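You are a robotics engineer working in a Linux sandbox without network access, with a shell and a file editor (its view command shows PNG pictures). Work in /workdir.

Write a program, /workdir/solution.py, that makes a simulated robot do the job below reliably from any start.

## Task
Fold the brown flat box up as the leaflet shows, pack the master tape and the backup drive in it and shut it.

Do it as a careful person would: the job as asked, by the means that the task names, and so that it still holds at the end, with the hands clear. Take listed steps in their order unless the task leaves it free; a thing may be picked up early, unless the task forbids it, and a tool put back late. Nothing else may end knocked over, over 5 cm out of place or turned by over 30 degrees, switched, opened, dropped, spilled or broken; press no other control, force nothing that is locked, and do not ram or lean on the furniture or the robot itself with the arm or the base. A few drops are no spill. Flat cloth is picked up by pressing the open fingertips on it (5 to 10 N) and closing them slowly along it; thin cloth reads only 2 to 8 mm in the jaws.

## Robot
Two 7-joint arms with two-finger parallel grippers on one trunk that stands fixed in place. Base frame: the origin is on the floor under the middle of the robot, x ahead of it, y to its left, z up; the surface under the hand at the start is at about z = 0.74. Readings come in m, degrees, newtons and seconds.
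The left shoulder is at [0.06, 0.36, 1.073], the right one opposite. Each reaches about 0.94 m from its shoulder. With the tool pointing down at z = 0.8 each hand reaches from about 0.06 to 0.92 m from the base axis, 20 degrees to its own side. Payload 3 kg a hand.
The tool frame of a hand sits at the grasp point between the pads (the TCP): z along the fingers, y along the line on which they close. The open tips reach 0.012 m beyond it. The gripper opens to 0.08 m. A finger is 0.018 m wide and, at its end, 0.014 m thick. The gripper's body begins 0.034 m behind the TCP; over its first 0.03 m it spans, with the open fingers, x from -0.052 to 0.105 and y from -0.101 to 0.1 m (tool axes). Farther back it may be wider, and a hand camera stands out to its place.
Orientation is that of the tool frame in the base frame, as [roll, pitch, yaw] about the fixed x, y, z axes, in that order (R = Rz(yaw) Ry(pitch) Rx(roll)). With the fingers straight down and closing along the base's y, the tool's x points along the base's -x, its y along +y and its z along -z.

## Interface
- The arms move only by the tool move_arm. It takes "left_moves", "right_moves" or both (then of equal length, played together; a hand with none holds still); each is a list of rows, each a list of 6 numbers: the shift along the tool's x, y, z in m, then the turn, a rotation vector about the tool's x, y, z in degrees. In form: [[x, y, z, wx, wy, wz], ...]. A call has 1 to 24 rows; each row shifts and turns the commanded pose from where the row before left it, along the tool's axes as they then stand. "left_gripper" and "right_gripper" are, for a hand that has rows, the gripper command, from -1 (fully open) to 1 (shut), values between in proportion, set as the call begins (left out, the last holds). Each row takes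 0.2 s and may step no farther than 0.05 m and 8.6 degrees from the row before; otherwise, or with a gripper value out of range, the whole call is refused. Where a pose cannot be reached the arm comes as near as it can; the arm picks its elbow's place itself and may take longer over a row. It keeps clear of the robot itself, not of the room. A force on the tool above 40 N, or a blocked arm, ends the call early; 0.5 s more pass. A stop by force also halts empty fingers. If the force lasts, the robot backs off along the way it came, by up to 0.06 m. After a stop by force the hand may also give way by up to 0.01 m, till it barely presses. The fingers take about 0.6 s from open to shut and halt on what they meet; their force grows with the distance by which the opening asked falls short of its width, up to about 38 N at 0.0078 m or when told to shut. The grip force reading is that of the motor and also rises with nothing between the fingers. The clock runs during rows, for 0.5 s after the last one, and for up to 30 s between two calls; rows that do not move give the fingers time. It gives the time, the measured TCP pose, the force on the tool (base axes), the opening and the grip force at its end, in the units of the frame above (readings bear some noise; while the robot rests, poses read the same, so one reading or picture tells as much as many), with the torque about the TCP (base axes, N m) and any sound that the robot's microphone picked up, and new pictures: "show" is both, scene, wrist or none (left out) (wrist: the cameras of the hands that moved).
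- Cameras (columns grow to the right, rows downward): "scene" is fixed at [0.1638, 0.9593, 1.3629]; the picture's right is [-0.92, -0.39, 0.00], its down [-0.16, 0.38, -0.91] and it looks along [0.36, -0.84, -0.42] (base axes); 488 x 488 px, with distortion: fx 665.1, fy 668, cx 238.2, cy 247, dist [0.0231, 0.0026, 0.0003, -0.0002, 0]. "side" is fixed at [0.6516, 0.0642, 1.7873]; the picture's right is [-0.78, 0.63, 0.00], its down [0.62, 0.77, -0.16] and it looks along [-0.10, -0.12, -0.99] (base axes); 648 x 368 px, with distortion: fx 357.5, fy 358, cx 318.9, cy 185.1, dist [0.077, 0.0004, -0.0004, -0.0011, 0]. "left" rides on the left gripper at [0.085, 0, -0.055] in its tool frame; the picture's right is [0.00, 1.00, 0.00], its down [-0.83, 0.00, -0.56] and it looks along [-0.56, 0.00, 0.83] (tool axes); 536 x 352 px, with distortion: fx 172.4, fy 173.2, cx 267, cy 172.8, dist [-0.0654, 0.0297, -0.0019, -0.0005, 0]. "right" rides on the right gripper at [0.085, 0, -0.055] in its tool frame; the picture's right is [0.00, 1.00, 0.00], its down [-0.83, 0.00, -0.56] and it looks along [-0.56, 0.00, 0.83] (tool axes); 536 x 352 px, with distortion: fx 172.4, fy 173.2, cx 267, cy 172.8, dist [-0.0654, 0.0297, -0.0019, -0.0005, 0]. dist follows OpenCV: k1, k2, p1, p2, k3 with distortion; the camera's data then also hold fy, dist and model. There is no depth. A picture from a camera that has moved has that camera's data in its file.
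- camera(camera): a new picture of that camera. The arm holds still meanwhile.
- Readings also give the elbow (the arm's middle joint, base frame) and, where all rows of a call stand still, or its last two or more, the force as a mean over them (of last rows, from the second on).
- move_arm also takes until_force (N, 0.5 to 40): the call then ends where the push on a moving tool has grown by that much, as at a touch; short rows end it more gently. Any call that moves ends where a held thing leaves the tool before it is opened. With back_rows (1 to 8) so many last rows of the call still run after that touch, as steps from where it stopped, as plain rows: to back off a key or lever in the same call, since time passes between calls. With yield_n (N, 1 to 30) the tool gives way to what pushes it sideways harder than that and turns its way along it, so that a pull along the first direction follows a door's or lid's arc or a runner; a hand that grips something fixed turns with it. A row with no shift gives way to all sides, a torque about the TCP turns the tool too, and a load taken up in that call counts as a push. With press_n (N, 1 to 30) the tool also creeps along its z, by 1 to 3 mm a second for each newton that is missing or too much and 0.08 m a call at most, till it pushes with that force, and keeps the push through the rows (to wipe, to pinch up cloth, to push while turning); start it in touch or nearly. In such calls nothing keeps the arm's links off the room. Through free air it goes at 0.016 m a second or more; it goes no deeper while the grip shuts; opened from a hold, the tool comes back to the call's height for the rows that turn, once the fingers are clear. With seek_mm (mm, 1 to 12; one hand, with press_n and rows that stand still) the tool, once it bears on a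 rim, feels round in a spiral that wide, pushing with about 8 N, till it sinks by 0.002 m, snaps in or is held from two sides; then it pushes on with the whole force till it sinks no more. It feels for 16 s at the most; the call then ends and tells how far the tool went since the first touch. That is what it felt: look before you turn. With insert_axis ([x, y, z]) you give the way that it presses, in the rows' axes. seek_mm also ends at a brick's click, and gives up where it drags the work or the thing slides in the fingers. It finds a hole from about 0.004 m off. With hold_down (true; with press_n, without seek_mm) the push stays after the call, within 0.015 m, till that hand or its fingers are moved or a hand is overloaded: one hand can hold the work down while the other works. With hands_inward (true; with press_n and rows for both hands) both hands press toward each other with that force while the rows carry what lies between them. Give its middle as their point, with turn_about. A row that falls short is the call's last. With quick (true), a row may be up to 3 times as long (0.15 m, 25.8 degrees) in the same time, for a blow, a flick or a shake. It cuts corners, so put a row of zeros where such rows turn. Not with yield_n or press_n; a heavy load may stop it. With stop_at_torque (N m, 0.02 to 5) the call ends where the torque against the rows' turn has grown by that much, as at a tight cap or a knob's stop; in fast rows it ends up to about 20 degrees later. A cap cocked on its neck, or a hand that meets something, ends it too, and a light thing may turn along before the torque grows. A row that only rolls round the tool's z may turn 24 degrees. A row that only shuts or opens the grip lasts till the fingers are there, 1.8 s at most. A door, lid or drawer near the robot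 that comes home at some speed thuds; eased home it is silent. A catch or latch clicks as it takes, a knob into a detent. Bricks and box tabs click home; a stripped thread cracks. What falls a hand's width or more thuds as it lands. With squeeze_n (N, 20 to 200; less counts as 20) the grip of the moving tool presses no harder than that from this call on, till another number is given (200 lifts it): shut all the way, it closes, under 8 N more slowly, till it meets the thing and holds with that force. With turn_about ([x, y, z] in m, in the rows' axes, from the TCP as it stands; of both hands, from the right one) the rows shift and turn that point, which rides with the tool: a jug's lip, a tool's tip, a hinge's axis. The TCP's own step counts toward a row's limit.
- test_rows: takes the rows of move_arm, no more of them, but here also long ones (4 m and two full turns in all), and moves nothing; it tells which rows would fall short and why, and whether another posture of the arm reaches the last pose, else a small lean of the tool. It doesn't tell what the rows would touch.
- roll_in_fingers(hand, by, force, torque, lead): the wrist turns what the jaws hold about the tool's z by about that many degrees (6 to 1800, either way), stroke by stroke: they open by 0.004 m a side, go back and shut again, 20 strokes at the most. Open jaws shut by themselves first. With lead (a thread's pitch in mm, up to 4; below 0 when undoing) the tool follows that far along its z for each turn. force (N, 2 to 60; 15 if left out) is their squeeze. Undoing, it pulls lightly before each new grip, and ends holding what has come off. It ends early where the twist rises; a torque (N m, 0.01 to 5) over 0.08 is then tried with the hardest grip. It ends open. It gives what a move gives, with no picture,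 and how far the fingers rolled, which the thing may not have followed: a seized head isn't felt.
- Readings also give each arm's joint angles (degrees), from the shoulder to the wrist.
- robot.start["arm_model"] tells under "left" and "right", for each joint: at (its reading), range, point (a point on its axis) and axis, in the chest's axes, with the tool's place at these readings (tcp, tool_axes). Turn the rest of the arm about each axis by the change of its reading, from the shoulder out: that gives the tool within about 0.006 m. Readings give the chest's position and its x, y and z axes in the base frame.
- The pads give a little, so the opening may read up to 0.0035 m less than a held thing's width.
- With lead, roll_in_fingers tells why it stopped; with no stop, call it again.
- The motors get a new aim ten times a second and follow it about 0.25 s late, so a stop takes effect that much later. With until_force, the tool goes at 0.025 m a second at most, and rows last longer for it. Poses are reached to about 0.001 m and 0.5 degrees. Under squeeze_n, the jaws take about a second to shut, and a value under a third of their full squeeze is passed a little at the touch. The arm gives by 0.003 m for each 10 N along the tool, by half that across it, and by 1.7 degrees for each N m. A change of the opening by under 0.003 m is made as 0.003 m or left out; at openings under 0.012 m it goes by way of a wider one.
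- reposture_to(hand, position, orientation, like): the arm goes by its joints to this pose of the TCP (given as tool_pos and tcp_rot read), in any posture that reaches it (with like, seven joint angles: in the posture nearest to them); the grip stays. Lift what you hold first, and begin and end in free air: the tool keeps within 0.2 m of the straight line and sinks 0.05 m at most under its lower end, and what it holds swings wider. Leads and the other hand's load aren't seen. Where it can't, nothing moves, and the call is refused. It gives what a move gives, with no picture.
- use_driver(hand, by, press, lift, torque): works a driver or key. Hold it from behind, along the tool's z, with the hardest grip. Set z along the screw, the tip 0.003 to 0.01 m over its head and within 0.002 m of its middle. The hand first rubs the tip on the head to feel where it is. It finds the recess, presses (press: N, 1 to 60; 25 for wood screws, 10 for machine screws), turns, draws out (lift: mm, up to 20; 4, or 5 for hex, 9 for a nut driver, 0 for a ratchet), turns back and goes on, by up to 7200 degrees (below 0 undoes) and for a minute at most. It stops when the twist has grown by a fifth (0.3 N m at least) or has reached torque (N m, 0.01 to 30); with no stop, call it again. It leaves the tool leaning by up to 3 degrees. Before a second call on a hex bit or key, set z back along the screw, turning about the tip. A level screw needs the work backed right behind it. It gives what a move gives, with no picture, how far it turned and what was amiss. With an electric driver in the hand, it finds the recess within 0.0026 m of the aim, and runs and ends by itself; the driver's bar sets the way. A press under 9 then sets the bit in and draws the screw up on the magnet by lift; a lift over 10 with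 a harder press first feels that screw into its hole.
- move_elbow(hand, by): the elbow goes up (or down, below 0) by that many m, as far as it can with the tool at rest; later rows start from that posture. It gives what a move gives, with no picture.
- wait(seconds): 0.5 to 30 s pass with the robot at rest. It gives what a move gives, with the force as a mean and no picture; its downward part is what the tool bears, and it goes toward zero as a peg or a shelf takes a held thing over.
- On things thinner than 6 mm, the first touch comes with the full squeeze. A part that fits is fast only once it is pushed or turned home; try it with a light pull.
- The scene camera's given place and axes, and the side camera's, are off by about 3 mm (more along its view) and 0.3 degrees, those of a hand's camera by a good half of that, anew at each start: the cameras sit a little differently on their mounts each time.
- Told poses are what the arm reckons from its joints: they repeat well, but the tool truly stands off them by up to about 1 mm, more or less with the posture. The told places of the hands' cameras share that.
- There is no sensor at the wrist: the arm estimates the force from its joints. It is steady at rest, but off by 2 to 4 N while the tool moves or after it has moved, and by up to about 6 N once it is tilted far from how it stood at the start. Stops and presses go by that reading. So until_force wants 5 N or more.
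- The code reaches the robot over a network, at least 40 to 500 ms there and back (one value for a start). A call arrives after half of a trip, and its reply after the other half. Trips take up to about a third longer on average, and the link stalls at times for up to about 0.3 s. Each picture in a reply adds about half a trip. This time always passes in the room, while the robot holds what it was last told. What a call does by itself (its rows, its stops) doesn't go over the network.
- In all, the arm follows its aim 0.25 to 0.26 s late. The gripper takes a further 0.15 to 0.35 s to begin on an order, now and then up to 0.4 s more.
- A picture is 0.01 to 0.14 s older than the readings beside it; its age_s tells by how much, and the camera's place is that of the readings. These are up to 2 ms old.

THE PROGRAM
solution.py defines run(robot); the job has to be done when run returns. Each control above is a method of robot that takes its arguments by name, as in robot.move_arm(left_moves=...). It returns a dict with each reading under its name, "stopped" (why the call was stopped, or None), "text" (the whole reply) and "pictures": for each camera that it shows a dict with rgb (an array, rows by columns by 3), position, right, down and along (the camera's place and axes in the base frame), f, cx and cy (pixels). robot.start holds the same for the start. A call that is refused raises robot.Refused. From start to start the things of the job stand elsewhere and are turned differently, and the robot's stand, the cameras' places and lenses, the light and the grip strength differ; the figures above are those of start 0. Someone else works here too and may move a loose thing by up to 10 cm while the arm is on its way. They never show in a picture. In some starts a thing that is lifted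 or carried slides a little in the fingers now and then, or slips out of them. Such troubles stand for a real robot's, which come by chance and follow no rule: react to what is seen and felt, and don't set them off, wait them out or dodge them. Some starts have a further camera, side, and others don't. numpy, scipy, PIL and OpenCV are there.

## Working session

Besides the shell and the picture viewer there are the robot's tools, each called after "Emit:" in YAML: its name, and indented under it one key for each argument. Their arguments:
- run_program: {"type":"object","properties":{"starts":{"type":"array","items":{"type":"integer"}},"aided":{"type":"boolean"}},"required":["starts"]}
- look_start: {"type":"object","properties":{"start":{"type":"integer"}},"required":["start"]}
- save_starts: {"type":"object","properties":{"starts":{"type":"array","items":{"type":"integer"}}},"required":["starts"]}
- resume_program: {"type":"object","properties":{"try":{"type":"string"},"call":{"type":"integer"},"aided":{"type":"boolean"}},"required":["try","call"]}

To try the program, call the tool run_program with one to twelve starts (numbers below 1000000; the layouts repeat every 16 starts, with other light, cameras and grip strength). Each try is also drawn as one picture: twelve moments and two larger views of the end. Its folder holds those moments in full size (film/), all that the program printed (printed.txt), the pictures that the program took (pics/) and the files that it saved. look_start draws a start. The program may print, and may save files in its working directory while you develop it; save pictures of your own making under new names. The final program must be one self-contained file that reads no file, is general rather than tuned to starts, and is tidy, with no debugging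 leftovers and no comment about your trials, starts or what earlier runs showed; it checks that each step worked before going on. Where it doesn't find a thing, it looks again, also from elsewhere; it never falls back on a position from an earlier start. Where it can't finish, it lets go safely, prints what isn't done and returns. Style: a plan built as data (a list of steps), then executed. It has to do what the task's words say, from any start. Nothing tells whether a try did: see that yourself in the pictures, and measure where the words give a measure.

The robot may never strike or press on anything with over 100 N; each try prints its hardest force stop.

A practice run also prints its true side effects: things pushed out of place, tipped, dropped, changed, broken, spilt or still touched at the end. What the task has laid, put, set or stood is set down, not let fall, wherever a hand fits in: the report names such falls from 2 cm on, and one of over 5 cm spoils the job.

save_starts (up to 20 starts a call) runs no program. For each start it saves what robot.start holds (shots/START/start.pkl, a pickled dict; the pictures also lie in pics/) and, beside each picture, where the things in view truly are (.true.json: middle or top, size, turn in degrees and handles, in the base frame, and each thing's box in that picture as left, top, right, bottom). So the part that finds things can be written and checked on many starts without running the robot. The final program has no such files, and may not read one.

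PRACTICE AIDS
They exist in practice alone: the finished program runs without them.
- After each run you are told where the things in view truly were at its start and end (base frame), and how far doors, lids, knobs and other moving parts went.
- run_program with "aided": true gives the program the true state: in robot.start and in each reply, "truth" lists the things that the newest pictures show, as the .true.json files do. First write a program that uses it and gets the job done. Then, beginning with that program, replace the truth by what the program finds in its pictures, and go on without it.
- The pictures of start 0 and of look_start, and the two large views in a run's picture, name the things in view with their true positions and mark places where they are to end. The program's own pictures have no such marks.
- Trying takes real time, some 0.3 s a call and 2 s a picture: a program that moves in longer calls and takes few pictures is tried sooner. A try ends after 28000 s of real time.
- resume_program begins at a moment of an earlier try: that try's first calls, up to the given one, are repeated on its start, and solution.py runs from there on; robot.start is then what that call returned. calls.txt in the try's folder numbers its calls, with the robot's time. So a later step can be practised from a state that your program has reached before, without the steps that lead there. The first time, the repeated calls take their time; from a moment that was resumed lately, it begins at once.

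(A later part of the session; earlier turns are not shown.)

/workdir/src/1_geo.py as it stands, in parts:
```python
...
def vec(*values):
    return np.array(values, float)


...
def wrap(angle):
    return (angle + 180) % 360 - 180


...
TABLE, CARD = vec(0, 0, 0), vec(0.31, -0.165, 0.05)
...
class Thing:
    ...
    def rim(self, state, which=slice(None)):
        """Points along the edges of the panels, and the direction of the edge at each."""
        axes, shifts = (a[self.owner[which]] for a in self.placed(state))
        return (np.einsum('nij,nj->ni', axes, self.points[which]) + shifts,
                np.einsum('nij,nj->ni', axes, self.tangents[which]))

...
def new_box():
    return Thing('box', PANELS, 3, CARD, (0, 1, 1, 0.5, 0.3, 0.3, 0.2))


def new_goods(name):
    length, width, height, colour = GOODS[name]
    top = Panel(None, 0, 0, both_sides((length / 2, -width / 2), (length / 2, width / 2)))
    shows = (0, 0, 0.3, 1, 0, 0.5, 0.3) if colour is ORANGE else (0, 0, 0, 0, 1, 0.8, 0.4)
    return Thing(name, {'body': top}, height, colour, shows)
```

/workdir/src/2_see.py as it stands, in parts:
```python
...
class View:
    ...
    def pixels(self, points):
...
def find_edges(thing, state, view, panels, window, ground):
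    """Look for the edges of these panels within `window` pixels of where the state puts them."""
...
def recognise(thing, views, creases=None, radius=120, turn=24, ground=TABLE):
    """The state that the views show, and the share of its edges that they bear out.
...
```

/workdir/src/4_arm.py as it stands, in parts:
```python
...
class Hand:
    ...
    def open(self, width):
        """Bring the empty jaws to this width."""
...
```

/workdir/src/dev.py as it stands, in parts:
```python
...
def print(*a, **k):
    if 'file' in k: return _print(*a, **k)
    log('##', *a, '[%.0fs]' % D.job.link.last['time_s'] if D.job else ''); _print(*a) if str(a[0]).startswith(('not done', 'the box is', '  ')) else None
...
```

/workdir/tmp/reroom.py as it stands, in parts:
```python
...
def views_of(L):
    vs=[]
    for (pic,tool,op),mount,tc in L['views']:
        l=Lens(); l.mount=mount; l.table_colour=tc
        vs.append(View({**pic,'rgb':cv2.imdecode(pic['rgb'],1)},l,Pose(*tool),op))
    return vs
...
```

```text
truly, parts that move: brown flat box right lid wing turns from 90 (shut) to 0 (open) degrees: 0 at the start, 0 to 0 on the way, 0 at the end; brown flat box right back ear turns from 90 (shut) to 0 (open) degrees: 0 at the start, 0 to 0 on the way, 0 at the end; brown flat box lid turns from 90 (shut) to 0 (open) degrees: 0 at the start, 0 to 0 on the way, -0 at the end; brown flat box back wall turns from 90 (shut) to 0 (open) degrees: -0 at the start, -0 to -0 on the way, 0 at the end; brown flat box lid flap turns from 90 (shut) to 0 (open) degrees: 0 at the start, 0 to 0 on the way, 0 at the end; brown flat box right side turns from 90 (shut) to 0 (open) degrees: 0 at the start, 0 to 0 on the way, 0 at the end; brown flat box left lid wing turns from 90 (shut)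 to 0 (open) degrees: 0 at the start, 0 to 0 on the way, 0 at the end; brown flat box left back ear turns from 90 (shut) to 0 (open) degrees: 0 at the start, 0 to 0 on the way, 0 at the end
the box is done

start 7: the program ran to its end; ended at 388 s after 179 calls; force stops 0; side effects: none; picture: runs/062_start7/film.png
truly, at the start (base frame, m): brown flat box middle [0.533, -0.047, 0.741], turned -93.0 degrees; master tape middle [0.555, 0.146, 0.748], turned -15.0 degrees; brown flat box inside top [0.535, -0.047, 0.743], turned -93.0 degrees; backup drive middle [0.78, 0.147, 0.749], turned -132.0 degrees; brown flat box right back ear middle [0.624, -0.16, 0.741], turned to 0.0 degrees (shut 90.0, open 0.0); brown flat box right lid wing middle [0.721, -0.156, 0.741], turned to 0.0 degrees (shut 90.0, open 0.0); brown flat box right side middle [0.527, -0.155, 0.741], turned to 0.0 degrees (shut 90.0, open 0.0); brown flat box back wall middle [0.631, -0.052, 0.741], turned to -0.0 degrees (shut 90.0, open 0.0); brown flat box lid middle [0.724, -0.058, 0.741], turned to 0.0 degrees (shut 90.0, open 0.0); purple strip knob middle [0.508, 0.328, 0.749], turned -110.0 degrees; brown strip knob middle [0.568, 0.276, 0.749], turned -80.0 degrees; brown flat box right front ear middle [0.426, -0.149, 0.741], turned to -0.0 degrees (shut 90.0, open 0.0); orange fader cap middle [0.568, 0.328, 0.748], turned -105.0 degrees; brown strip knob middle [0.508, 0.38, 0.749], turned -125.0 degrees; brown flat box lid flap middle [0.812, -0.063, 0.741], turned to 0.0 degrees (shut 90.0, open 0.0); red key cap middle [0.568, 0.38, 0.747], turned -78.0 degrees
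truly, at the end (base frame, m): brown flat box middle [0.533, -0.047, 0.741], turned -93.0 degrees; master tape middle [0.555, 0.146, 0.748], turned -15.0 degrees; brown flat box inside top [0.535, -0.047, 0.743], turned -93.0 degrees; backup drive middle [0.78, 0.147, 0.749], turned -132.0 degrees; purple strip knob middle [0.508, 0.328, 0.749], turned -110.0 degrees; brown strip knob middle [0.508, 0.38, 0.749], turned -125.0 degrees; orange fader cap middle [0.568, 0.328, 0.748], turned -105.0 degrees; red key cap middle [0.568, 0.38, 0.747], turned -78.0 degrees; brown strip knob middle [0.568, 0.276, 0.749], turned -80.0 degrees; white strip knob middle [0.628, 0.328, 0.749], turned -65.0 degrees; green strip knob middle [0.628, 0.38, 0.749], turned -45.0 degrees; yellow key cap middle [0.628, 0.276, 0.747], turned -78.0 degrees; brown flat box right side middle [0.527, -0.155, 0.741], turned to 0.0 degrees (shut 90.0, open 0.0); brown flat box right front ear middle [0.426, -0.149, 0.741], turned to -0.0 degrees (shut 90.0, open 0.0); leaflet middle [0.757, -0.454, 0.873], turned -94.0 degrees; brown flat box right back ear middle [0.624, -0.16, 0.741], turned to 0.0 degrees (shut 90.0, open 0.0)
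truly, parts that move: brown flat box right back ear turns from 90 (shut) to 0 (open) degrees: 0 at the start, 0 to 0 on the way, 0 at the end; brown flat box right lid wing turns from 90 (shut) to 0 (open) degrees: 0 at the start, 0 to 0 on the way, 0 at the end; brown flat box right side turns from 90 (shut) to 0 (open) degrees: 0 at the start, 0 to 0 on the way, 0 at the end; brown flat box back wall turns from 90 (shut) to 0 (open) degrees: -0 at the start, -0 to -0 on the way, -0 at the end; brown flat box lid turns from 90 (shut) to 0 (open) degrees: 0 at the start, 0 to 0 on the way, 0 at the end; brown flat box right front ear turns from 90 (shut) to 0 (open) degrees: -0 at the start, -0 to -0 on the way, -0 at the end; brown flat box lid flap turns from 90 (shut) to 0 (open) degrees: 0 at the start, 0 to 0 on the way, 0 at the end; brown flat box left back ear turns from 90 (shut) to 0 (open) degrees: 0 at the start, 0 to 0 on the way, 0 at the end
  the box does not stay where it is
  the box does not stay where it is
  the box does not stay where it is
  the box does not stay where it is
not done: feel the height of the table

start 8: the program ran to its end; ended at 43 s after 19 calls; force stops 0; side effects: none; picture: runs/062_start8/film.png
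truly, at the start (base frame, m): brown flat box middle [0.581, -0.195, 0.741], turned -88.0 degrees; master tape middle [0.615, 0.003, 0.748], turned -29.0 degrees; brown flat box inside top [0.583, -0.195, 0.743], turned -88.0 degrees; backup drive middle [0.731, 0.043, 0.749], turned 87.0 degrees; brown strip knob middle [0.568, 0.176, 0.749], turned -80.0 degrees; yellow key cap middle [0.628, 0.176, 0.747], turned -78.0 degrees; purple strip knob middle [0.508, 0.228, 0.749], turned -110.0 degrees; orange fader cap middle [0.568, 0.228, 0.748], turned -105.0 degrees; brown flat box right front ear middle [0.485, -0.306, 0.741], turned to -0.0 degrees (shut 90.0, open 0.0); white strip knob middle [0.628, 0.228, 0.749], turned -65.0 degrees; brown strip knob middle [0.508, 0.28, 0.749], turned -125.0 degrees; red key cap middle [0.568, 0.28, 0.747], turned -78.0 degrees; brown flat box right side middle [0.585, -0.303, 0.741], turned to 0.0 degrees (shut 90.0, open 0.0); brown flat box left side middle [0.578, -0.086, 0.741], turned to 0.0 degrees (shut 90.0, open 0.0); brown flat box inner wall middle [0.434, -0.199, 0.741], turned to 0.0 degrees (shut 90.0, open 0.0); brown flat box wall top middle [0.458, -0.198, 0.741], turned to -0.0 degrees (shut 90.0, open 0.0)
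truly, at the end (base frame, m): brown flat box middle [0.582, -0.194, 0.741], turned -88.0 degrees; master tape middle [0.615, 0.003, 0.748], turned -29.0 degrees; brown flat box inside top [0.583, -0.194, 0.743], turned -88.0 degrees; backup drive middle [0.731, 0.043, 0.749], turned 87.0 degrees; brown flat box back wall middle [0.68, -0.191, 0.741], turned to 0.0 degrees (shut 90.0, open 0.0); brown flat box right side middle [0.585, -0.303, 0.742], turned to 0.0 degrees (shut 90.0, open 0.0); brown flat box left side middle [0.578, -0.086, 0.742], turned to 0.0 degrees (shut 90.0, open 0.0); brown flat box right back ear middle [0.683, -0.299, 0.742], turned to 0.0 degrees (shut 90.0, open 0.0); brown flat box left back ear middle [0.676, -0.084, 0.742], turned to 0.0 degrees (shut 90.0, open 0.0); brown flat box front wall middle [0.483, -0.198, 0.742], turned to 0.0 degrees (shut 90.0, open 0.0); brown flat box lid middle [0.773, -0.188, 0.742], turned to 0.0 degrees (shut 90.0, open 0.0); brown flat box wall top middle [0.458, -0.198, 0.742], turned to -0.0 degrees (shut 90.0, open 0.0); brown flat box right front ear middle [0.485, -0.306, 0.742], turned to -0.0 degrees (shut 90.0, open 0.0); brown flat box left front ear middle [0.478, -0.09, 0.742], turned to -0.0 degrees (shut 90.0, open 0.0); brown flat box right lid wing middle [0.779, -0.287, 0.742], turned to 0.0 degrees (shut 90.0, open 0.0); brown flat box left lid wing middle [0.772, -0.09, 0.742], turned to 0.0 degrees (shut 90.0, open 0.0)
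truly, parts that move: brown flat box right front ear turns from 90 (shut) to 0 (open) degrees: -0 at the start, -0 to -0 on the way, -0 at the end; brown flat box right side turns from 90 (shut) to 0 (open) degrees: 0 at the start, 0 to 0 on the way, 0 at the end; brown flat box left side turns from 90 (shut) to 0 (open) degrees: 0 at the start, 0 to 0 on the way, 0 at the end; brown flat box inner wall turns from 90 (shut) to 0 (open) degrees: 0 at the start, 0 to 0 on the way, 0 at the end; brown flat box wall top turns from 90 (shut) to 0 (open) degrees: -0 at the start, -0 to -0 on the way, -0 at the end; brown flat box front wall turns from 90 (shut) to 0 (open) degrees: -0 at the start, -0 to -0 on the way, 0 at the end; brown flat box right back ear turns from 90 (shut) to 0 (open) degrees: 0 at the start, 0 to 0 on the way, 0 at the end; brown flat box left front ear turns from 90 (shut) to 0 (open) degrees: -0 at the start, -0 to -0 on the way, -0 at the end
the box is done

start 10: the program ran to its end; ended at 43 s after 19 calls; force stops 0; side effects: none; picture: runs/062_start10/film.png
truly, at the start (base frame, m): brown flat box middle [0.53, -0.04, 0.741], turned -106.0 degrees; master tape middle [0.394, 0.157, 0.748], turned 11.0 degrees; brown flat box inside top [0.531, -0.041, 0.743], turned -106.0 degrees; backup drive middle [0.562, 0.208, 0.749], turned 60.0 degrees; leaflet middle [0.63, -0.42, 0.873], turned -98.0 degrees; brown strip knob middle [0.468, 0.326, 0.749], turned -80.0 degrees; orange fader cap middle [0.468, 0.378, 0.748], turned -105.0 degrees; white strip knob middle [0.528, 0.378, 0.749], turned -65.0 degrees; brown flat box right back ear middle [0.594, -0.171, 0.741], turned to 0.0 degrees (shut 90.0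, open 0.0); purple strip knob middle [0.408, 0.378, 0.749], turned -110.0 degrees; yellow key cap middle [0.528, 0.326, 0.747], turned -78.0 degrees; brown flat box right lid wing middle [0.689, -0.189, 0.741], turned to 0.0 degrees (shut 90.0, open 0.0); red key cap middle [0.468, 0.43, 0.747], turned -78.0 degrees; green strip knob middle [0.528, 0.43, 0.749], turned -45.0 degrees; brown strip knob middle [0.408, 0.43, 0.749], turned -125.0 degrees; brown flat box back wall middle [0.624, -0.068, 0.741], turned to -0.0 degrees (shut 90.0, open 0.0)
truly, at the end (base frame, m): brown flat box middle [0.53, -0.041, 0.741], turned -106.0 degrees; master tape middle [0.394, 0.157, 0.748], turned 11.0 degrees; brown flat box inside top [0.532, -0.041, 0.743], turned -106.0 degrees; backup drive middle [0.562, 0.208, 0.749], turned 60.0 degrees; brown flat box back wall middle [0.624, -0.068, 0.741], turned to 0.0 degrees (shut 90.0, open 0.0); brown flat box right side middle [0.5, -0.145, 0.742], turned to 0.0 degrees (shut 90.0, open 0.0); brown flat box left side middle [0.56, 0.063, 0.742], turned to 0.0 degrees (shut 90.0, open 0.0); brown flat box right back ear middle [0.594, -0.172, 0.742], turned to 0.0 degrees (shut 90.0, open 0.0); brown flat box left back ear middle [0.654, 0.036, 0.742], turned to 0.0 degrees (shut 90.0, open 0.0); brown flat box front wall middle [0.436, -0.014, 0.742], turned to -0.0 degrees (shut 90.0, open 0.0); brown flat box lid middle [0.714, -0.094, 0.742], turned to 0.0 degrees (shut 90.0, open 0.0); brown flat box wall top middle [0.412, -0.007, 0.742], turned to -0.0 degrees (shut 90.0, open 0.0); brown flat box right front ear middle [0.404, -0.117, 0.742], turned to -0.0 degrees (shut 90.0, open 0.0); brown flat box left front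 ear middle [0.464, 0.091, 0.742], turned to -0.0 degrees (shut 90.0, open 0.0); brown flat box right lid wing middle [0.689, -0.189, 0.742], turned to 0.0 degrees (shut 90.0, open 0.0); brown flat box left lid wing middle [0.744, 0.0, 0.742], turned to 0.0 degrees (shut 90.0, open 0.0)
truly, parts that move: brown flat box right back ear turns from 90 (shut) to 0 (open) degrees: 0 at the start, 0 to 0 on the way, 0 at the end; brown flat box right lid wing turns from 90 (shut) to 0 (open) degrees: 0 at the start, 0 to 0 on the way, 0 at the end; brown flat box back wall turns from 90 (shut) to 0 (open) degrees: -0 at the start, -0 to -0 on the way, 0 at the end; brown flat box lid turns from 90 (shut) to 0 (open) degrees: 0 at the start, 0 to 0 on the way, 0 at the end; brown flat box right side turns from 90 (shut) to 0 (open) degrees: 0 at the start, 0 to 0 on the way, 0 at the end; brown flat box lid flap turns from 90 (shut) to 0 (open) degrees: 0 at the start, 0 to 0 on the way, 0 at the end; brown flat box left front ear turns from 90 (shut) to 0 (open) degrees: -0 at the start, -0 to -0 on the way, -0 at the end; brown flat box left lid wing turns from 90 (shut) to 0 (open) degrees: 0 at the start, 0 to 0 on the way, 0 at the end
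the box is done

start 11: the program ran to its end; ended at 41 s after 19 calls; force stops 0; side effects: none; picture: runs/062_start11/film.png
truly, at the start (base frame, m): brown flat box middle [0.541, -0.073, 0.741], turned -88.0 degrees; master tape middle [0.408, 0.219, 0.748], turned -4.0 degrees; brown flat box inside top [0.543, -0.073, 0.743], turned -88.0 degrees; backup drive middle [0.604, 0.164, 0.749], turned -24.0 degrees; brown strip knob middle [0.518, 0.276, 0.749], turned -80.0 degrees; orange fader cap middle [0.518, 0.328, 0.748], turned -105.0 degrees; yellow key cap middle [0.578, 0.276, 0.747], turned -78.0 degrees; purple strip knob middle [0.458, 0.328, 0.749], turned -110.0 degrees; white strip knob middle [0.578, 0.328, 0.749], turned -65.0 degrees; brown flat box right side middle [0.545, -0.181, 0.741], turned to 0.0 degrees (shut 90.0, open 0.0); red key cap middle [0.518, 0.38, 0.747], turned -78.0 degrees; brown strip knob middle [0.458, 0.38, 0.749], turned -125.0 degrees; brown flat box right front ear middle [0.445, -0.184, 0.741], turned to -0.0 degrees (shut 90.0, open 0.0); green strip knob middle [0.578, 0.38, 0.749], turned -45.0 degrees; brown flat box right back ear middle [0.642, -0.178, 0.741], turned to 0.0 degrees (shut 90.0, open 0.0); brown flat box front wall middle [0.443, -0.076, 0.741], turned to -0.0 degrees (shut 90.0, open 0.0)
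truly, at the end (base frame, m): brown flat box middle [0.542, -0.073, 0.742], turned -88.0 degrees; master tape middle [0.408, 0.219, 0.748], turned -4.0 degrees; brown flat box inside top [0.543, -0.073, 0.743], turned -88.0 degrees; backup drive middle [0.604, 0.164, 0.749], turned -24.0 degrees; brown flat box back wall middle [0.64, -0.07, 0.741], turned to -0.0 degrees (shut 90.0, open 0.0); brown flat box left side middle [0.538, 0.035, 0.742], turned to 0.0 degrees (shut 90.0, open 0.0); brown flat box right side middle [0.545, -0.181, 0.742], turned to 0.0 degrees (shut 90.0, open 0.0); brown flat box left back ear middle [0.636, 0.038, 0.742], turned to 0.0 degrees (shut 90.0, open 0.0); brown flat box right back ear middle [0.643, -0.178, 0.742], turned to 0.0 degrees (shut 90.0, open 0.0); brown flat box front wall middle [0.443, -0.076, 0.742], turned to -0.0 degrees (shut 90.0, open 0.0); brown flat box lid middle [0.733, -0.067, 0.741], turned to 0.0 degrees (shut 90.0, open 0.0); brown flat box wall top middle [0.418, -0.077, 0.741], turned to -0.0 degrees (shut 90.0, open 0.0); brown flat box left front ear middle [0.438, 0.032, 0.742], turned to -0.0 degrees (shut 90.0, open 0.0); brown flat box right front ear middle [0.445, -0.184, 0.742], turned to -0.0 degrees (shut 90.0, open 0.0); brown flat box left lid wing middle [0.732, 0.031, 0.741], turned to 0.0 degrees (shut 90.0, open 0.0); brown flat box right lid wing middle [0.739, -0.165, 0.741], turned to 0.0 degrees (shut 90.0, open 0.0)
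truly, parts that move: brown flat box right side turns from 90 (shut) to 0 (open) degrees: 0 at the start, 0 to 0 on the way, 0 at the end; brown flat box right front ear turns from 90 (shut) to 0 (open) degrees: -0 at the start, -0 to -0 on the way, -0 at the end; brown flat box right back ear turns from 90 (shut) to 0 (open) degrees: 0 at the start, 0 to 0 on the way, 0 at the end; brown flat box front wall turns from 90 (shut) to 0 (open) degrees: -0 at the start, -0 to -0 on the way, -0 at the end; brown flat box back wall turns from 90 (shut) to 0 (open) degrees: -0 at the start, -0 to -0 on the way, -0 at the end; brown flat box wall top turns from 90 (shut) to 0 (open) degrees: -0 at the start, -0 to -0 on the way, -0 at the end; brown flat box inner wall turns from 90 (shut) to 0 (open) degrees: 0 at the start, 0 to 0 on the way, 0 at the end; brown flat box right lid wing turns from 90 (shut) to 0 (open) degrees: 0 at the start, 0 to 0 on the way, 0 at the end
the box is done

start 12: the program ran to its end; ended at 38 s after 19 calls; force stops 0; side effects: none; picture: runs/062_start12/film.png
truly, at the start (base frame, m): brown flat box middle [0.426, -0.099, 0.741], turned -68.0 degrees; master tape middle [0.457, 0.114, 0.748], turned -167.0 degrees; brown flat box inside top [0.427, -0.099, 0.743], turned -68.0 degrees; backup drive middle [0.639, 0.129, 0.749], turned 164.0 degrees; brown flat box right back ear middle [0.557, -0.162, 0.741], turned to 0.0 degrees (shut 90.0, open 0.0); brown flat box right side middle [0.467, -0.199, 0.741], turned to 0.0 degrees (shut 90.0, open 0.0); brown flat box right lid wing middle [0.643, -0.116, 0.741], turned to 0.0 degrees (shut 90.0, open 0.0); brown flat box back wall middle [0.517,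 -0.062, 0.741], turned to -0.0 degrees (shut 90.0, open 0.0); green strip knob middle [0.528, 0.28, 0.749], turned -45.0 degrees; white strip knob middle [0.528, 0.228, 0.749], turned -65.0 degrees; brown flat box lid middle [0.603, -0.026, 0.741], turned to 0.0 degrees (shut 90.0, open 0.0); yellow key cap middle [0.528, 0.176, 0.747], turned -78.0 degrees; red key cap middle [0.468, 0.28, 0.747], turned -78.0 degrees; orange fader cap middle [0.468, 0.228, 0.748], turned -105.0 degrees; brown strip knob middle [0.468, 0.176, 0.749], turned -80.0 degrees; brown flat box right front ear middle [0.374, -0.237, 0.741], turned to -0.0 degrees (shut 90.0, open 0.0)
truly, at the end (base frame, m): brown flat box middle [0.426, -0.099, 0.741], turned -68.0 degrees; master tape middle [0.457, 0.114, 0.748], turned -167.0 degrees; brown flat box inside top [0.427, -0.099, 0.743], turned -68.0 degrees; backup drive middle [0.639, 0.129, 0.749], turned 164.0 degrees; brown flat box back wall middle [0.517, -0.062, 0.741], turned to 0.0 degrees (shut 90.0, open 0.0); brown flat box right side middle [0.467, -0.199, 0.742], turned to 0.0 degrees (shut 90.0, open 0.0); brown flat box left side middle [0.384, 0.001, 0.742], turned to 0.0 degrees (shut 90.0, open 0.0); brown flat box right back ear middle [0.557, -0.162, 0.742], turned to 0.0 degrees (shut 90.0, open 0.0); brown flat box left back ear middle [0.475, 0.038, 0.742], turned to 0.0 degrees (shut 90.0, open 0.0); brown flat box front wall middle [0.335, -0.137, 0.741], turned to -0.0 degrees (shut 90.0, open 0.0); brown flat box lid middle [0.603, -0.026, 0.741], turned to -0.0 degrees (shut 90.0, open 0.0); brown flat box wall top middle [0.312, -0.146, 0.741], turned to -0.0 degrees (shut 90.0, open 0.0); brown flat box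 right front ear middle [0.374, -0.237, 0.742], turned to -0.0 degrees (shut 90.0, open 0.0); brown flat box left front ear middle [0.292, -0.038, 0.742], turned to -0.0 degrees (shut 90.0, open 0.0); brown flat box right lid wing middle [0.643, -0.116, 0.741], turned to -0.0 degrees (shut 90.0, open 0.0); brown flat box left lid wing middle [0.568, 0.066, 0.741], turned to -0.0 degrees (shut 90.0, open 0.0)
truly, parts that move: brown flat box right back ear turns from 90 (shut) to 0 (open) degrees: 0 at the start, 0 to 0 on the way, 0 at the end; brown flat box right side turns from 90 (shut) to 0 (open) degrees: 0 at the start, 0 to 0 on the way, 0 at the end; brown flat box right lid wing turns from 90 (shut) to 0 (open) degrees: 0 at the start, 0 to 0 on the way, -0 at the end; brown flat box back wall turns from 90 (shut) to 0 (open) degrees: -0 at the start, -0 to -0 on the way, 0 at the end; brown flat box lid turns from 90 (shut) to 0 (open) degrees: 0 at the start, 0 to 0 on the way, -0 at the end; brown flat box right front ear turns from 90 (shut) to 0 (open) degrees: -0 at the start, -0 to -0 on the way, -0 at the end; brown flat box lid flap turns from 90 (shut) to 0 (open) degrees: 0 at the start, 0 to 0 on the way, 0 at the end; brown flat box left back ear turns from 90 (shut) to 0 (open) degrees: 0 at the start, 0 to 0 on the way, 0 at the end
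the box is done

start 13: the program ran to its end; ended at 37 s after 17 calls; force stops 0; side effects: none; picture: runs/062_start13/film.png
truly, at the start (base frame, m): brown flat box middle [0.485, -0.162, 0.741], turned -105.0 degrees; master tape middle [0.49, 0.045, 0.748], turned 116.0 degrees; brown flat box inside top [0.487, -0.163, 0.743], turned -105.0 degrees; backup drive middle [0.63, 0.005, 0.749], turned -174.0 degrees; brown flat box right back ear middle [0.551, -0.292, 0.741], turned to 0.0 degrees (shut 90.0, open 0.0); brown flat box right side middle [0.457, -0.267, 0.741], turned to 0.0 degrees (shut 90.0, open 0.0); brown flat box right lid wing middle [0.647, -0.308, 0.741], turned to 0.0 degrees (shut 90.0, open 0.0); brown strip knob middle [0.518, 0.126, 0.749], turned -80.0 degrees; brown flat box back wall middle [0.58, -0.188, 0.741], turned to -0.0 degrees (shut 90.0, open 0.0); yellow key cap middle [0.578, 0.126, 0.747], turned -78.0 degrees; orange fader cap middle [0.518, 0.178, 0.748], turned -105.0 degrees; white strip knob middle [0.578, 0.178, 0.749], turned -65.0 degrees; purple strip knob middle [0.458, 0.178, 0.749], turned -110.0 degrees; brown flat box lid middle [0.67, -0.212, 0.741], turned to 0.0 degrees (shut 90.0, open 0.0); brown flat box right front ear middle [0.36, -0.24, 0.741], turned to -0.0 degrees (shut 90.0, open 0.0); red key cap middle [0.518, 0.23, 0.747], turned -78.0 degrees
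truly, at the end (base frame, m): brown flat box middle [0.485, -0.162, 0.741], turned -105.0 degrees; master tape middle [0.49, 0.045, 0.748], turned 116.0 degrees; brown flat box inside top [0.487, -0.163, 0.743], turned -105.0 degrees; backup drive middle [0.63, 0.005, 0.749], turned -174.0 degrees; brown flat box back wall middle [0.58, -0.188, 0.741], turned to 0.0 degrees (shut 90.0, open 0.0); brown flat box right side middle [0.457, -0.267, 0.742], turned to 0.0 degrees (shut 90.0, open 0.0); brown flat box left side middle [0.513, -0.058, 0.742], turned to 0.0 degrees (shut 90.0, open 0.0); brown flat box right back ear middle [0.551, -0.292, 0.742], turned to 0.0 degrees (shut 90.0, open 0.0); brown flat box left back ear middle [0.607, -0.084, 0.742], turned to 0.0 degrees (shut 90.0, open 0.0); brown flat box front wall middle [0.39, -0.137, 0.741], turned to -0.0 degrees (shut 90.0, open 0.0); brown flat box lid middle [0.67, -0.212, 0.742], turned to -0.0 degrees (shut 90.0, open 0.0); brown flat box wall top middle [0.366, -0.13, 0.741], turned to -0.0 degrees (shut 90.0, open 0.0); brown flat box right front ear middle [0.36, -0.24, 0.742], turned to -0.0 degrees (shut 90.0, open 0.0); brown flat box left front ear middle [0.416, -0.032, 0.742], turned to -0.0 degrees (shut 90.0, open 0.0); brown flat box right lid wing middle [0.647, -0.308, 0.741], turned to 0.0 degrees (shut 90.0, open 0.0); brown flat box left lid wing middle [0.698, -0.118, 0.742], turned to 0.0 degrees (shut 90.0, open 0.0)
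truly, parts that move: brown flat box right back ear turns from 90 (shut) to 0 (open) degrees: 0 at the start, 0 to 0 on the way, 0 at the end; brown flat box right side turns from 90 (shut) to 0 (open) degrees: 0 at the start, 0 to 0 on the way, 0 at the end; brown flat box right lid wing turns from 90 (shut) to 0 (open) degrees: 0 at the start, 0 to 0 on the way, 0 at the end; brown flat box back wall turns from 90 (shut) to 0 (open) degrees: -0 at the start, -0 to -0 on the way, 0 at the end; brown flat box lid turns from 90 (shut) to 0 (open) degrees: 0 at the start, 0 to 0 on the way, -0 at the end; brown flat box right front ear turns from 90 (shut) to 0 (open) degrees: -0 at the start, -0 to -0 on the way, -0 at the end; brown flat box left side turns from 90 (shut) to 0 (open) degrees: 0 at the start, 0 to 0 on the way, 0 at the end; brown flat box wall top turns from 90 (shut) to 0 (open) degrees: -0 at the start, -0 to -0 on the way, -0 at the end
the box is done
```

```bash
cd /workdir; for s in 1 2 3 4 5 6 7 8 10 11 12 13; do echo "== $s"; grep -E "see|room|place| z " runs/062_start$s/log.txt | head -8 | cut -c1-130 | sed 's/  */ /g'; done
```

```text
== 1
10 see box 4 [ 515. -51. -124.] q0.69 err [-1.8 -0.1 -0.2] 5.6s
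10 see master 4 [707. 113. -49.] q0.72 err [-1.1 0.4 1.8] 
10 see backup 4 [479. 166. -7.] q0.75 err [-1.4 1.3 0.3] 
10 room edge 260 wall -772 z 736.9
14 see box 1 [ 518. -52. -124.] q0.77 err [ 1.3 -1. -0.4] 
19 z 740.2
19 place [ 518.3 -52. -124.4] [-9. -9. 99. 56.6] -> [510. -50. -90.] [31. 27. 99. 87.9] [27. 27. 27. 27. 27.]
== 2
10 see box 4 [ 466. -134. -87.] q0.63 err [-2.7 -1.9 -0.1] 
10 see master 4 [423. 208. -82.] q0.76 err [-2.5 -0.8 2.3] 4.8s
10 see backup 4 [ 634. 105. -164.] q0.74 err [-0.4 0.5 1.1] 
10 room edge 308 wall -776 z 736.5
13 see box 1 [ 472. -132. -87.] q0.57 err [ 3. -0.1 -0.2] 
20 z 740.5
== 3
10 see box 4 [ 510. -213. -103.] q0.70 err [ 1.1 -1.7 0.4] 5.5s
10 see master 4 [424. 36. -40.] q0.72 err [ 3. -0.6 -0.3] 4.6s
10 see backup 4 [ 579. 2. -110.] q0.75 err [ 1.2 -1.9 -0.1] 
10 room edge 260 wall -864 z 735.8
13 see box 1 [ 512. -215. -103.] q0.67 err [ 3.3 -4.3 0.3] 
18 z 740.0
18 place [ 512.3 -215.3 -102.7] [-17. 15. 99. -37.7] -> [ 420. -170. -90.] [47. 43. 99. 73.9] [43. 43. 43. 21. 25.]
== 4
10 see box 4 [ 398. -132. -87.] q0.68 err [-0.9 -2.6 0.3] 
10 see master 4 [343. 123. -46.] q0.78 err [-2.4 -1.2 1.1] 5.6s
10 see backup 4 [ 634. 172. -157.] q0.79 err [0.1 0.5 0.6] 4.3s
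10 room edge 260 wall -772 z 739.5
14 see box 1 [ 401. -129. -87.] q0.73 err [ 2.3 -0.1 -0.1] 
19 z 740.0
== 5
10 see box 4 [528. -96. -93.] q0.68 err [-4.8 -1.2 0.4] 
10 see master 4 [441. 180. -60.] q0.73 err [-3.7 -1.6 0. ] 
10 see backup 4 [588. 128. -81.] q0.81 err [-3.3 -1.4 -0.1] 
10 room edge 304 wall -720 z 737.9
14 see box 1 [535. -97. -92.] q0.53 err [ 2.5 -1.6 0.7] 
19 see box 2 [527. -96. -93.] q0.74 err [-5.8 -1.2 0.4] 
23 see box 1 [535. -95. -93.] q0.53 err [2.3 0.1 0.3] 
28 see box 2 [527. -97. -93.] q0.74 err [-5.6 -1.5 0.4] 
== 6
10 see box 4 [501. -26. -89.] q0.66 err [-0.7 -1.6 -0.5] 
10 see master 4 [ 464. 204. -177.] q0.62 err [ 0. -1. -2.6] 4.0s
10 see backup 4 [598. 250. -91.] q0.76 err [0.4 0.4 0.8] 5.6s
10 room edge 360 wall -668 z 742.8
13 see box 1 [504. -26. -88.] q0.81 err [ 2.2 -1.7 -0.4] 
18 z 740.8
== 7
10 see box 4 [533. -47. -93.] q0.70 err [ 0.4 -0.5 -0.3] 4.5s
10 see master 4 [556. 147. -14.] q0.70 err [1.3 0.6 0.9] 
10 see backup 4 [ 781. 149. -131.] q0.75 err [1.5 1.9 1.1] 4.5s
10 room edge 360 wall -720 z 736.3
13 see box 1 [547. -52. -93.] q0.49 err [13.9 -5.3 0.2] 
18 see box 2 [533. -48. -93.] q0.75 err [ 0.4 -1.3 -0.5] 
22 see box 1 [547. -52. -93.] q0.49 err [14.1 -5.1 -0. ] 
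27 see box 2 [534. -48. -93.] q0.74 err [ 1. -1.2 -0.5] 
== 8
10 see box 4 [ 580. -198. -89.] q0.68 err [-1.5 -3. -0.5] 
10 see master 4 [615. 0. -30.] q0.72 err [ 0.1 -2.7 -0.8] 
10 see backup 4 [731. 39. -92.] q0.78 err [ 0.4 -3.6 0.7] 
10 room edge 356 wall -816 z 735.1
14 see box 1 [ 582. -197. -88.] q0.68 err [ 1.4 -2.1 -0.4] 
19 z 740.0
19 place [ 582.4 -197.1 -88.4] [ 3. -1. 99. -58.4] -> [ 516. -150. -90.] [51. 47. 99. 20.3] [47. 47. 47. 47. 51.]
== 10
10 see box 4 [ 527. -41. -106.] q0.61 err [-3.3 -0.7 0.4] 4.7s
10 see master 4 [ 392. 156. -168.] q0.73 err [-2.3 -0.6 0.6] 
10 see backup 4 [ 559. 211. -120.] q0.71 err [-2.9 2.5 0.3] 
10 room edge 256 wall -676 z 735.9
14 see box 1 [ 529. -43. -106.] q0.71 err [-1.2 -2.7 -0.3] 
19 z 740.6
19 place [ 528.8 -42.7 -106.3] [-21. -9. 99. 62.5] -> [466. 20. -90.] [67. 63. 99. 99.] [63. 63. 63. 22. 37.]
== 11
10 see box 4 [538. -72. -88.] q0.67 err [-2.8 0.6 -0.2] 
10 see master 4 [405. 221. 177.] q0.75 err [-3. 2.4 1.4] 4.3s
10 see backup 4 [602. 168. -26.] q0.75 err [-2.3 3.6 -1.8] 
10 room edge 304 wall -716 z 736.5
14 see box 1 [544. -72. -88.] q0.56 err [2.8 1.4 0. ] 
19 z 740.3
== 12
10 see box 4 [ 426. -102. -67.] q0.71 err [ 0.2 -3.3 0.6] 5.3s
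10 see master 4 [ 457. 110. -168.] q0.60 err [ 0.3 -4. -1.1] 
10 see backup 4 [638. 127. -16.] q0.80 err [-0.5 -2.3 -0.4] 4.3s
10 room edge 256 wall -820 z 739.4
14 see box 1 [ 427. -101. -68.] q0.66 err [ 1.4 -1.5 0.4] 
19 z 740.4
== 13
10 see box 4 [ 484. -163. -105.] q0.73 err [-1.1 -1.3 -0.2] 
10 see master 4 [489. 43. -61.] q0.74 err [-0.9 -1.7 2.7] 
10 see backup 4 [ 631. 3. -174.] q0.77 err [ 0.7 -1.9 -0.2] 
10 room edge 308 wall -864 z 739.5
13 see box 1 [ 487. -163. -105.] q0.75 err [ 2. -1.3 -0.2] 
17 z 740.4
```

```bash
cd /workdir; cat > tmp/replay.py <<'E'
import sys; sys.path.insert(0,'/workdir/tmp')
from reroom import *
np.set_printoptions(precision=1, suppress=True, linewidth=200)
def load(f):
    L=pickle.load(open(f,'rb')); t=new_box() if L['name']=='box' else new_goods(L['name']); t.state=dict(L['state']); return L,t,views_of(L)
def show(t,s,v,ground=TABLE):
    im=np.ascontiguousarray(np.asarray(v.picture['rgb'])[...,::-1]); k=1.5; im=cv2.resize(im,None,fx=k,fy=k,interpolation=cv2.INTER_CUBIC)
    e=find_edges(t,s,v,np.ones(len(t.names),bool),2,ground); q=e.strength*np.exp(-(e.offset/1.8)**2)
    for p,w in zip(v.pixels(t.rim(s,e.which)[0]),q): cv2.circle(im,tuple(((p+.5)*k-.5).round().astype(int)),1,(0,int(255*w),int(255*(1-w))),-1)
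    return im
def err(L,s):
    T=L['truth']
    if 'x' not in T: return ''
    dy=wrap(s['yaw']-T['yaw']) if L['name']=='box' else wrap(2*(s['yaw']-T['yaw']))/2
    return str(vec(s['x']-T['x'],s['y']-T['y'],dy))+' '.join(' %s %.0f/%.0f'%(k,s[k],T.get(k,-99)) for k in L['creases'] or {})
if __name__=='__main__':
    ims=[]
    for f in sys.argv[1:]:
        L,t,vs=load(f); s,q=recognise(t,vs,L['creases'],L['radius'],L['turn'],L['ground']); print(f[5:],'q%.2f'%q,err(L,s),'was q%.2f'%L['q'])
        ims+=[show(t,s,v,L['ground']) for v in vs]
    ims+=[ims[0]*0]*(len(ims)%2)
    cv2.imwrite('/workdir/tmp/a.png',np.vstack([np.hstack(ims[i:i+2]) for i in range(0,min(len(ims),6),2)]))
E
python3 tmp/replay.py runs/062_start7/look_0013_box.pkl runs/062_start5/look_0014_box.pkl runs/062_start11/look_0014_box.pkl runs/062_start2/look_0013_box.pkl
```

```text
062_start7/look_0013_box.pkl q0.49 [13.9 -5.3  0.2] was q0.49
062_start5/look_0014_box.pkl q0.53 [ 2.5 -1.6  0.7] was q0.53
062_start11/look_0014_box.pkl q0.56 [2.8 1.4 0. ] was q0.56
062_start2/look_0013_box.pkl q0.57 [ 3.  -0.1 -0.2] was q0.57
```

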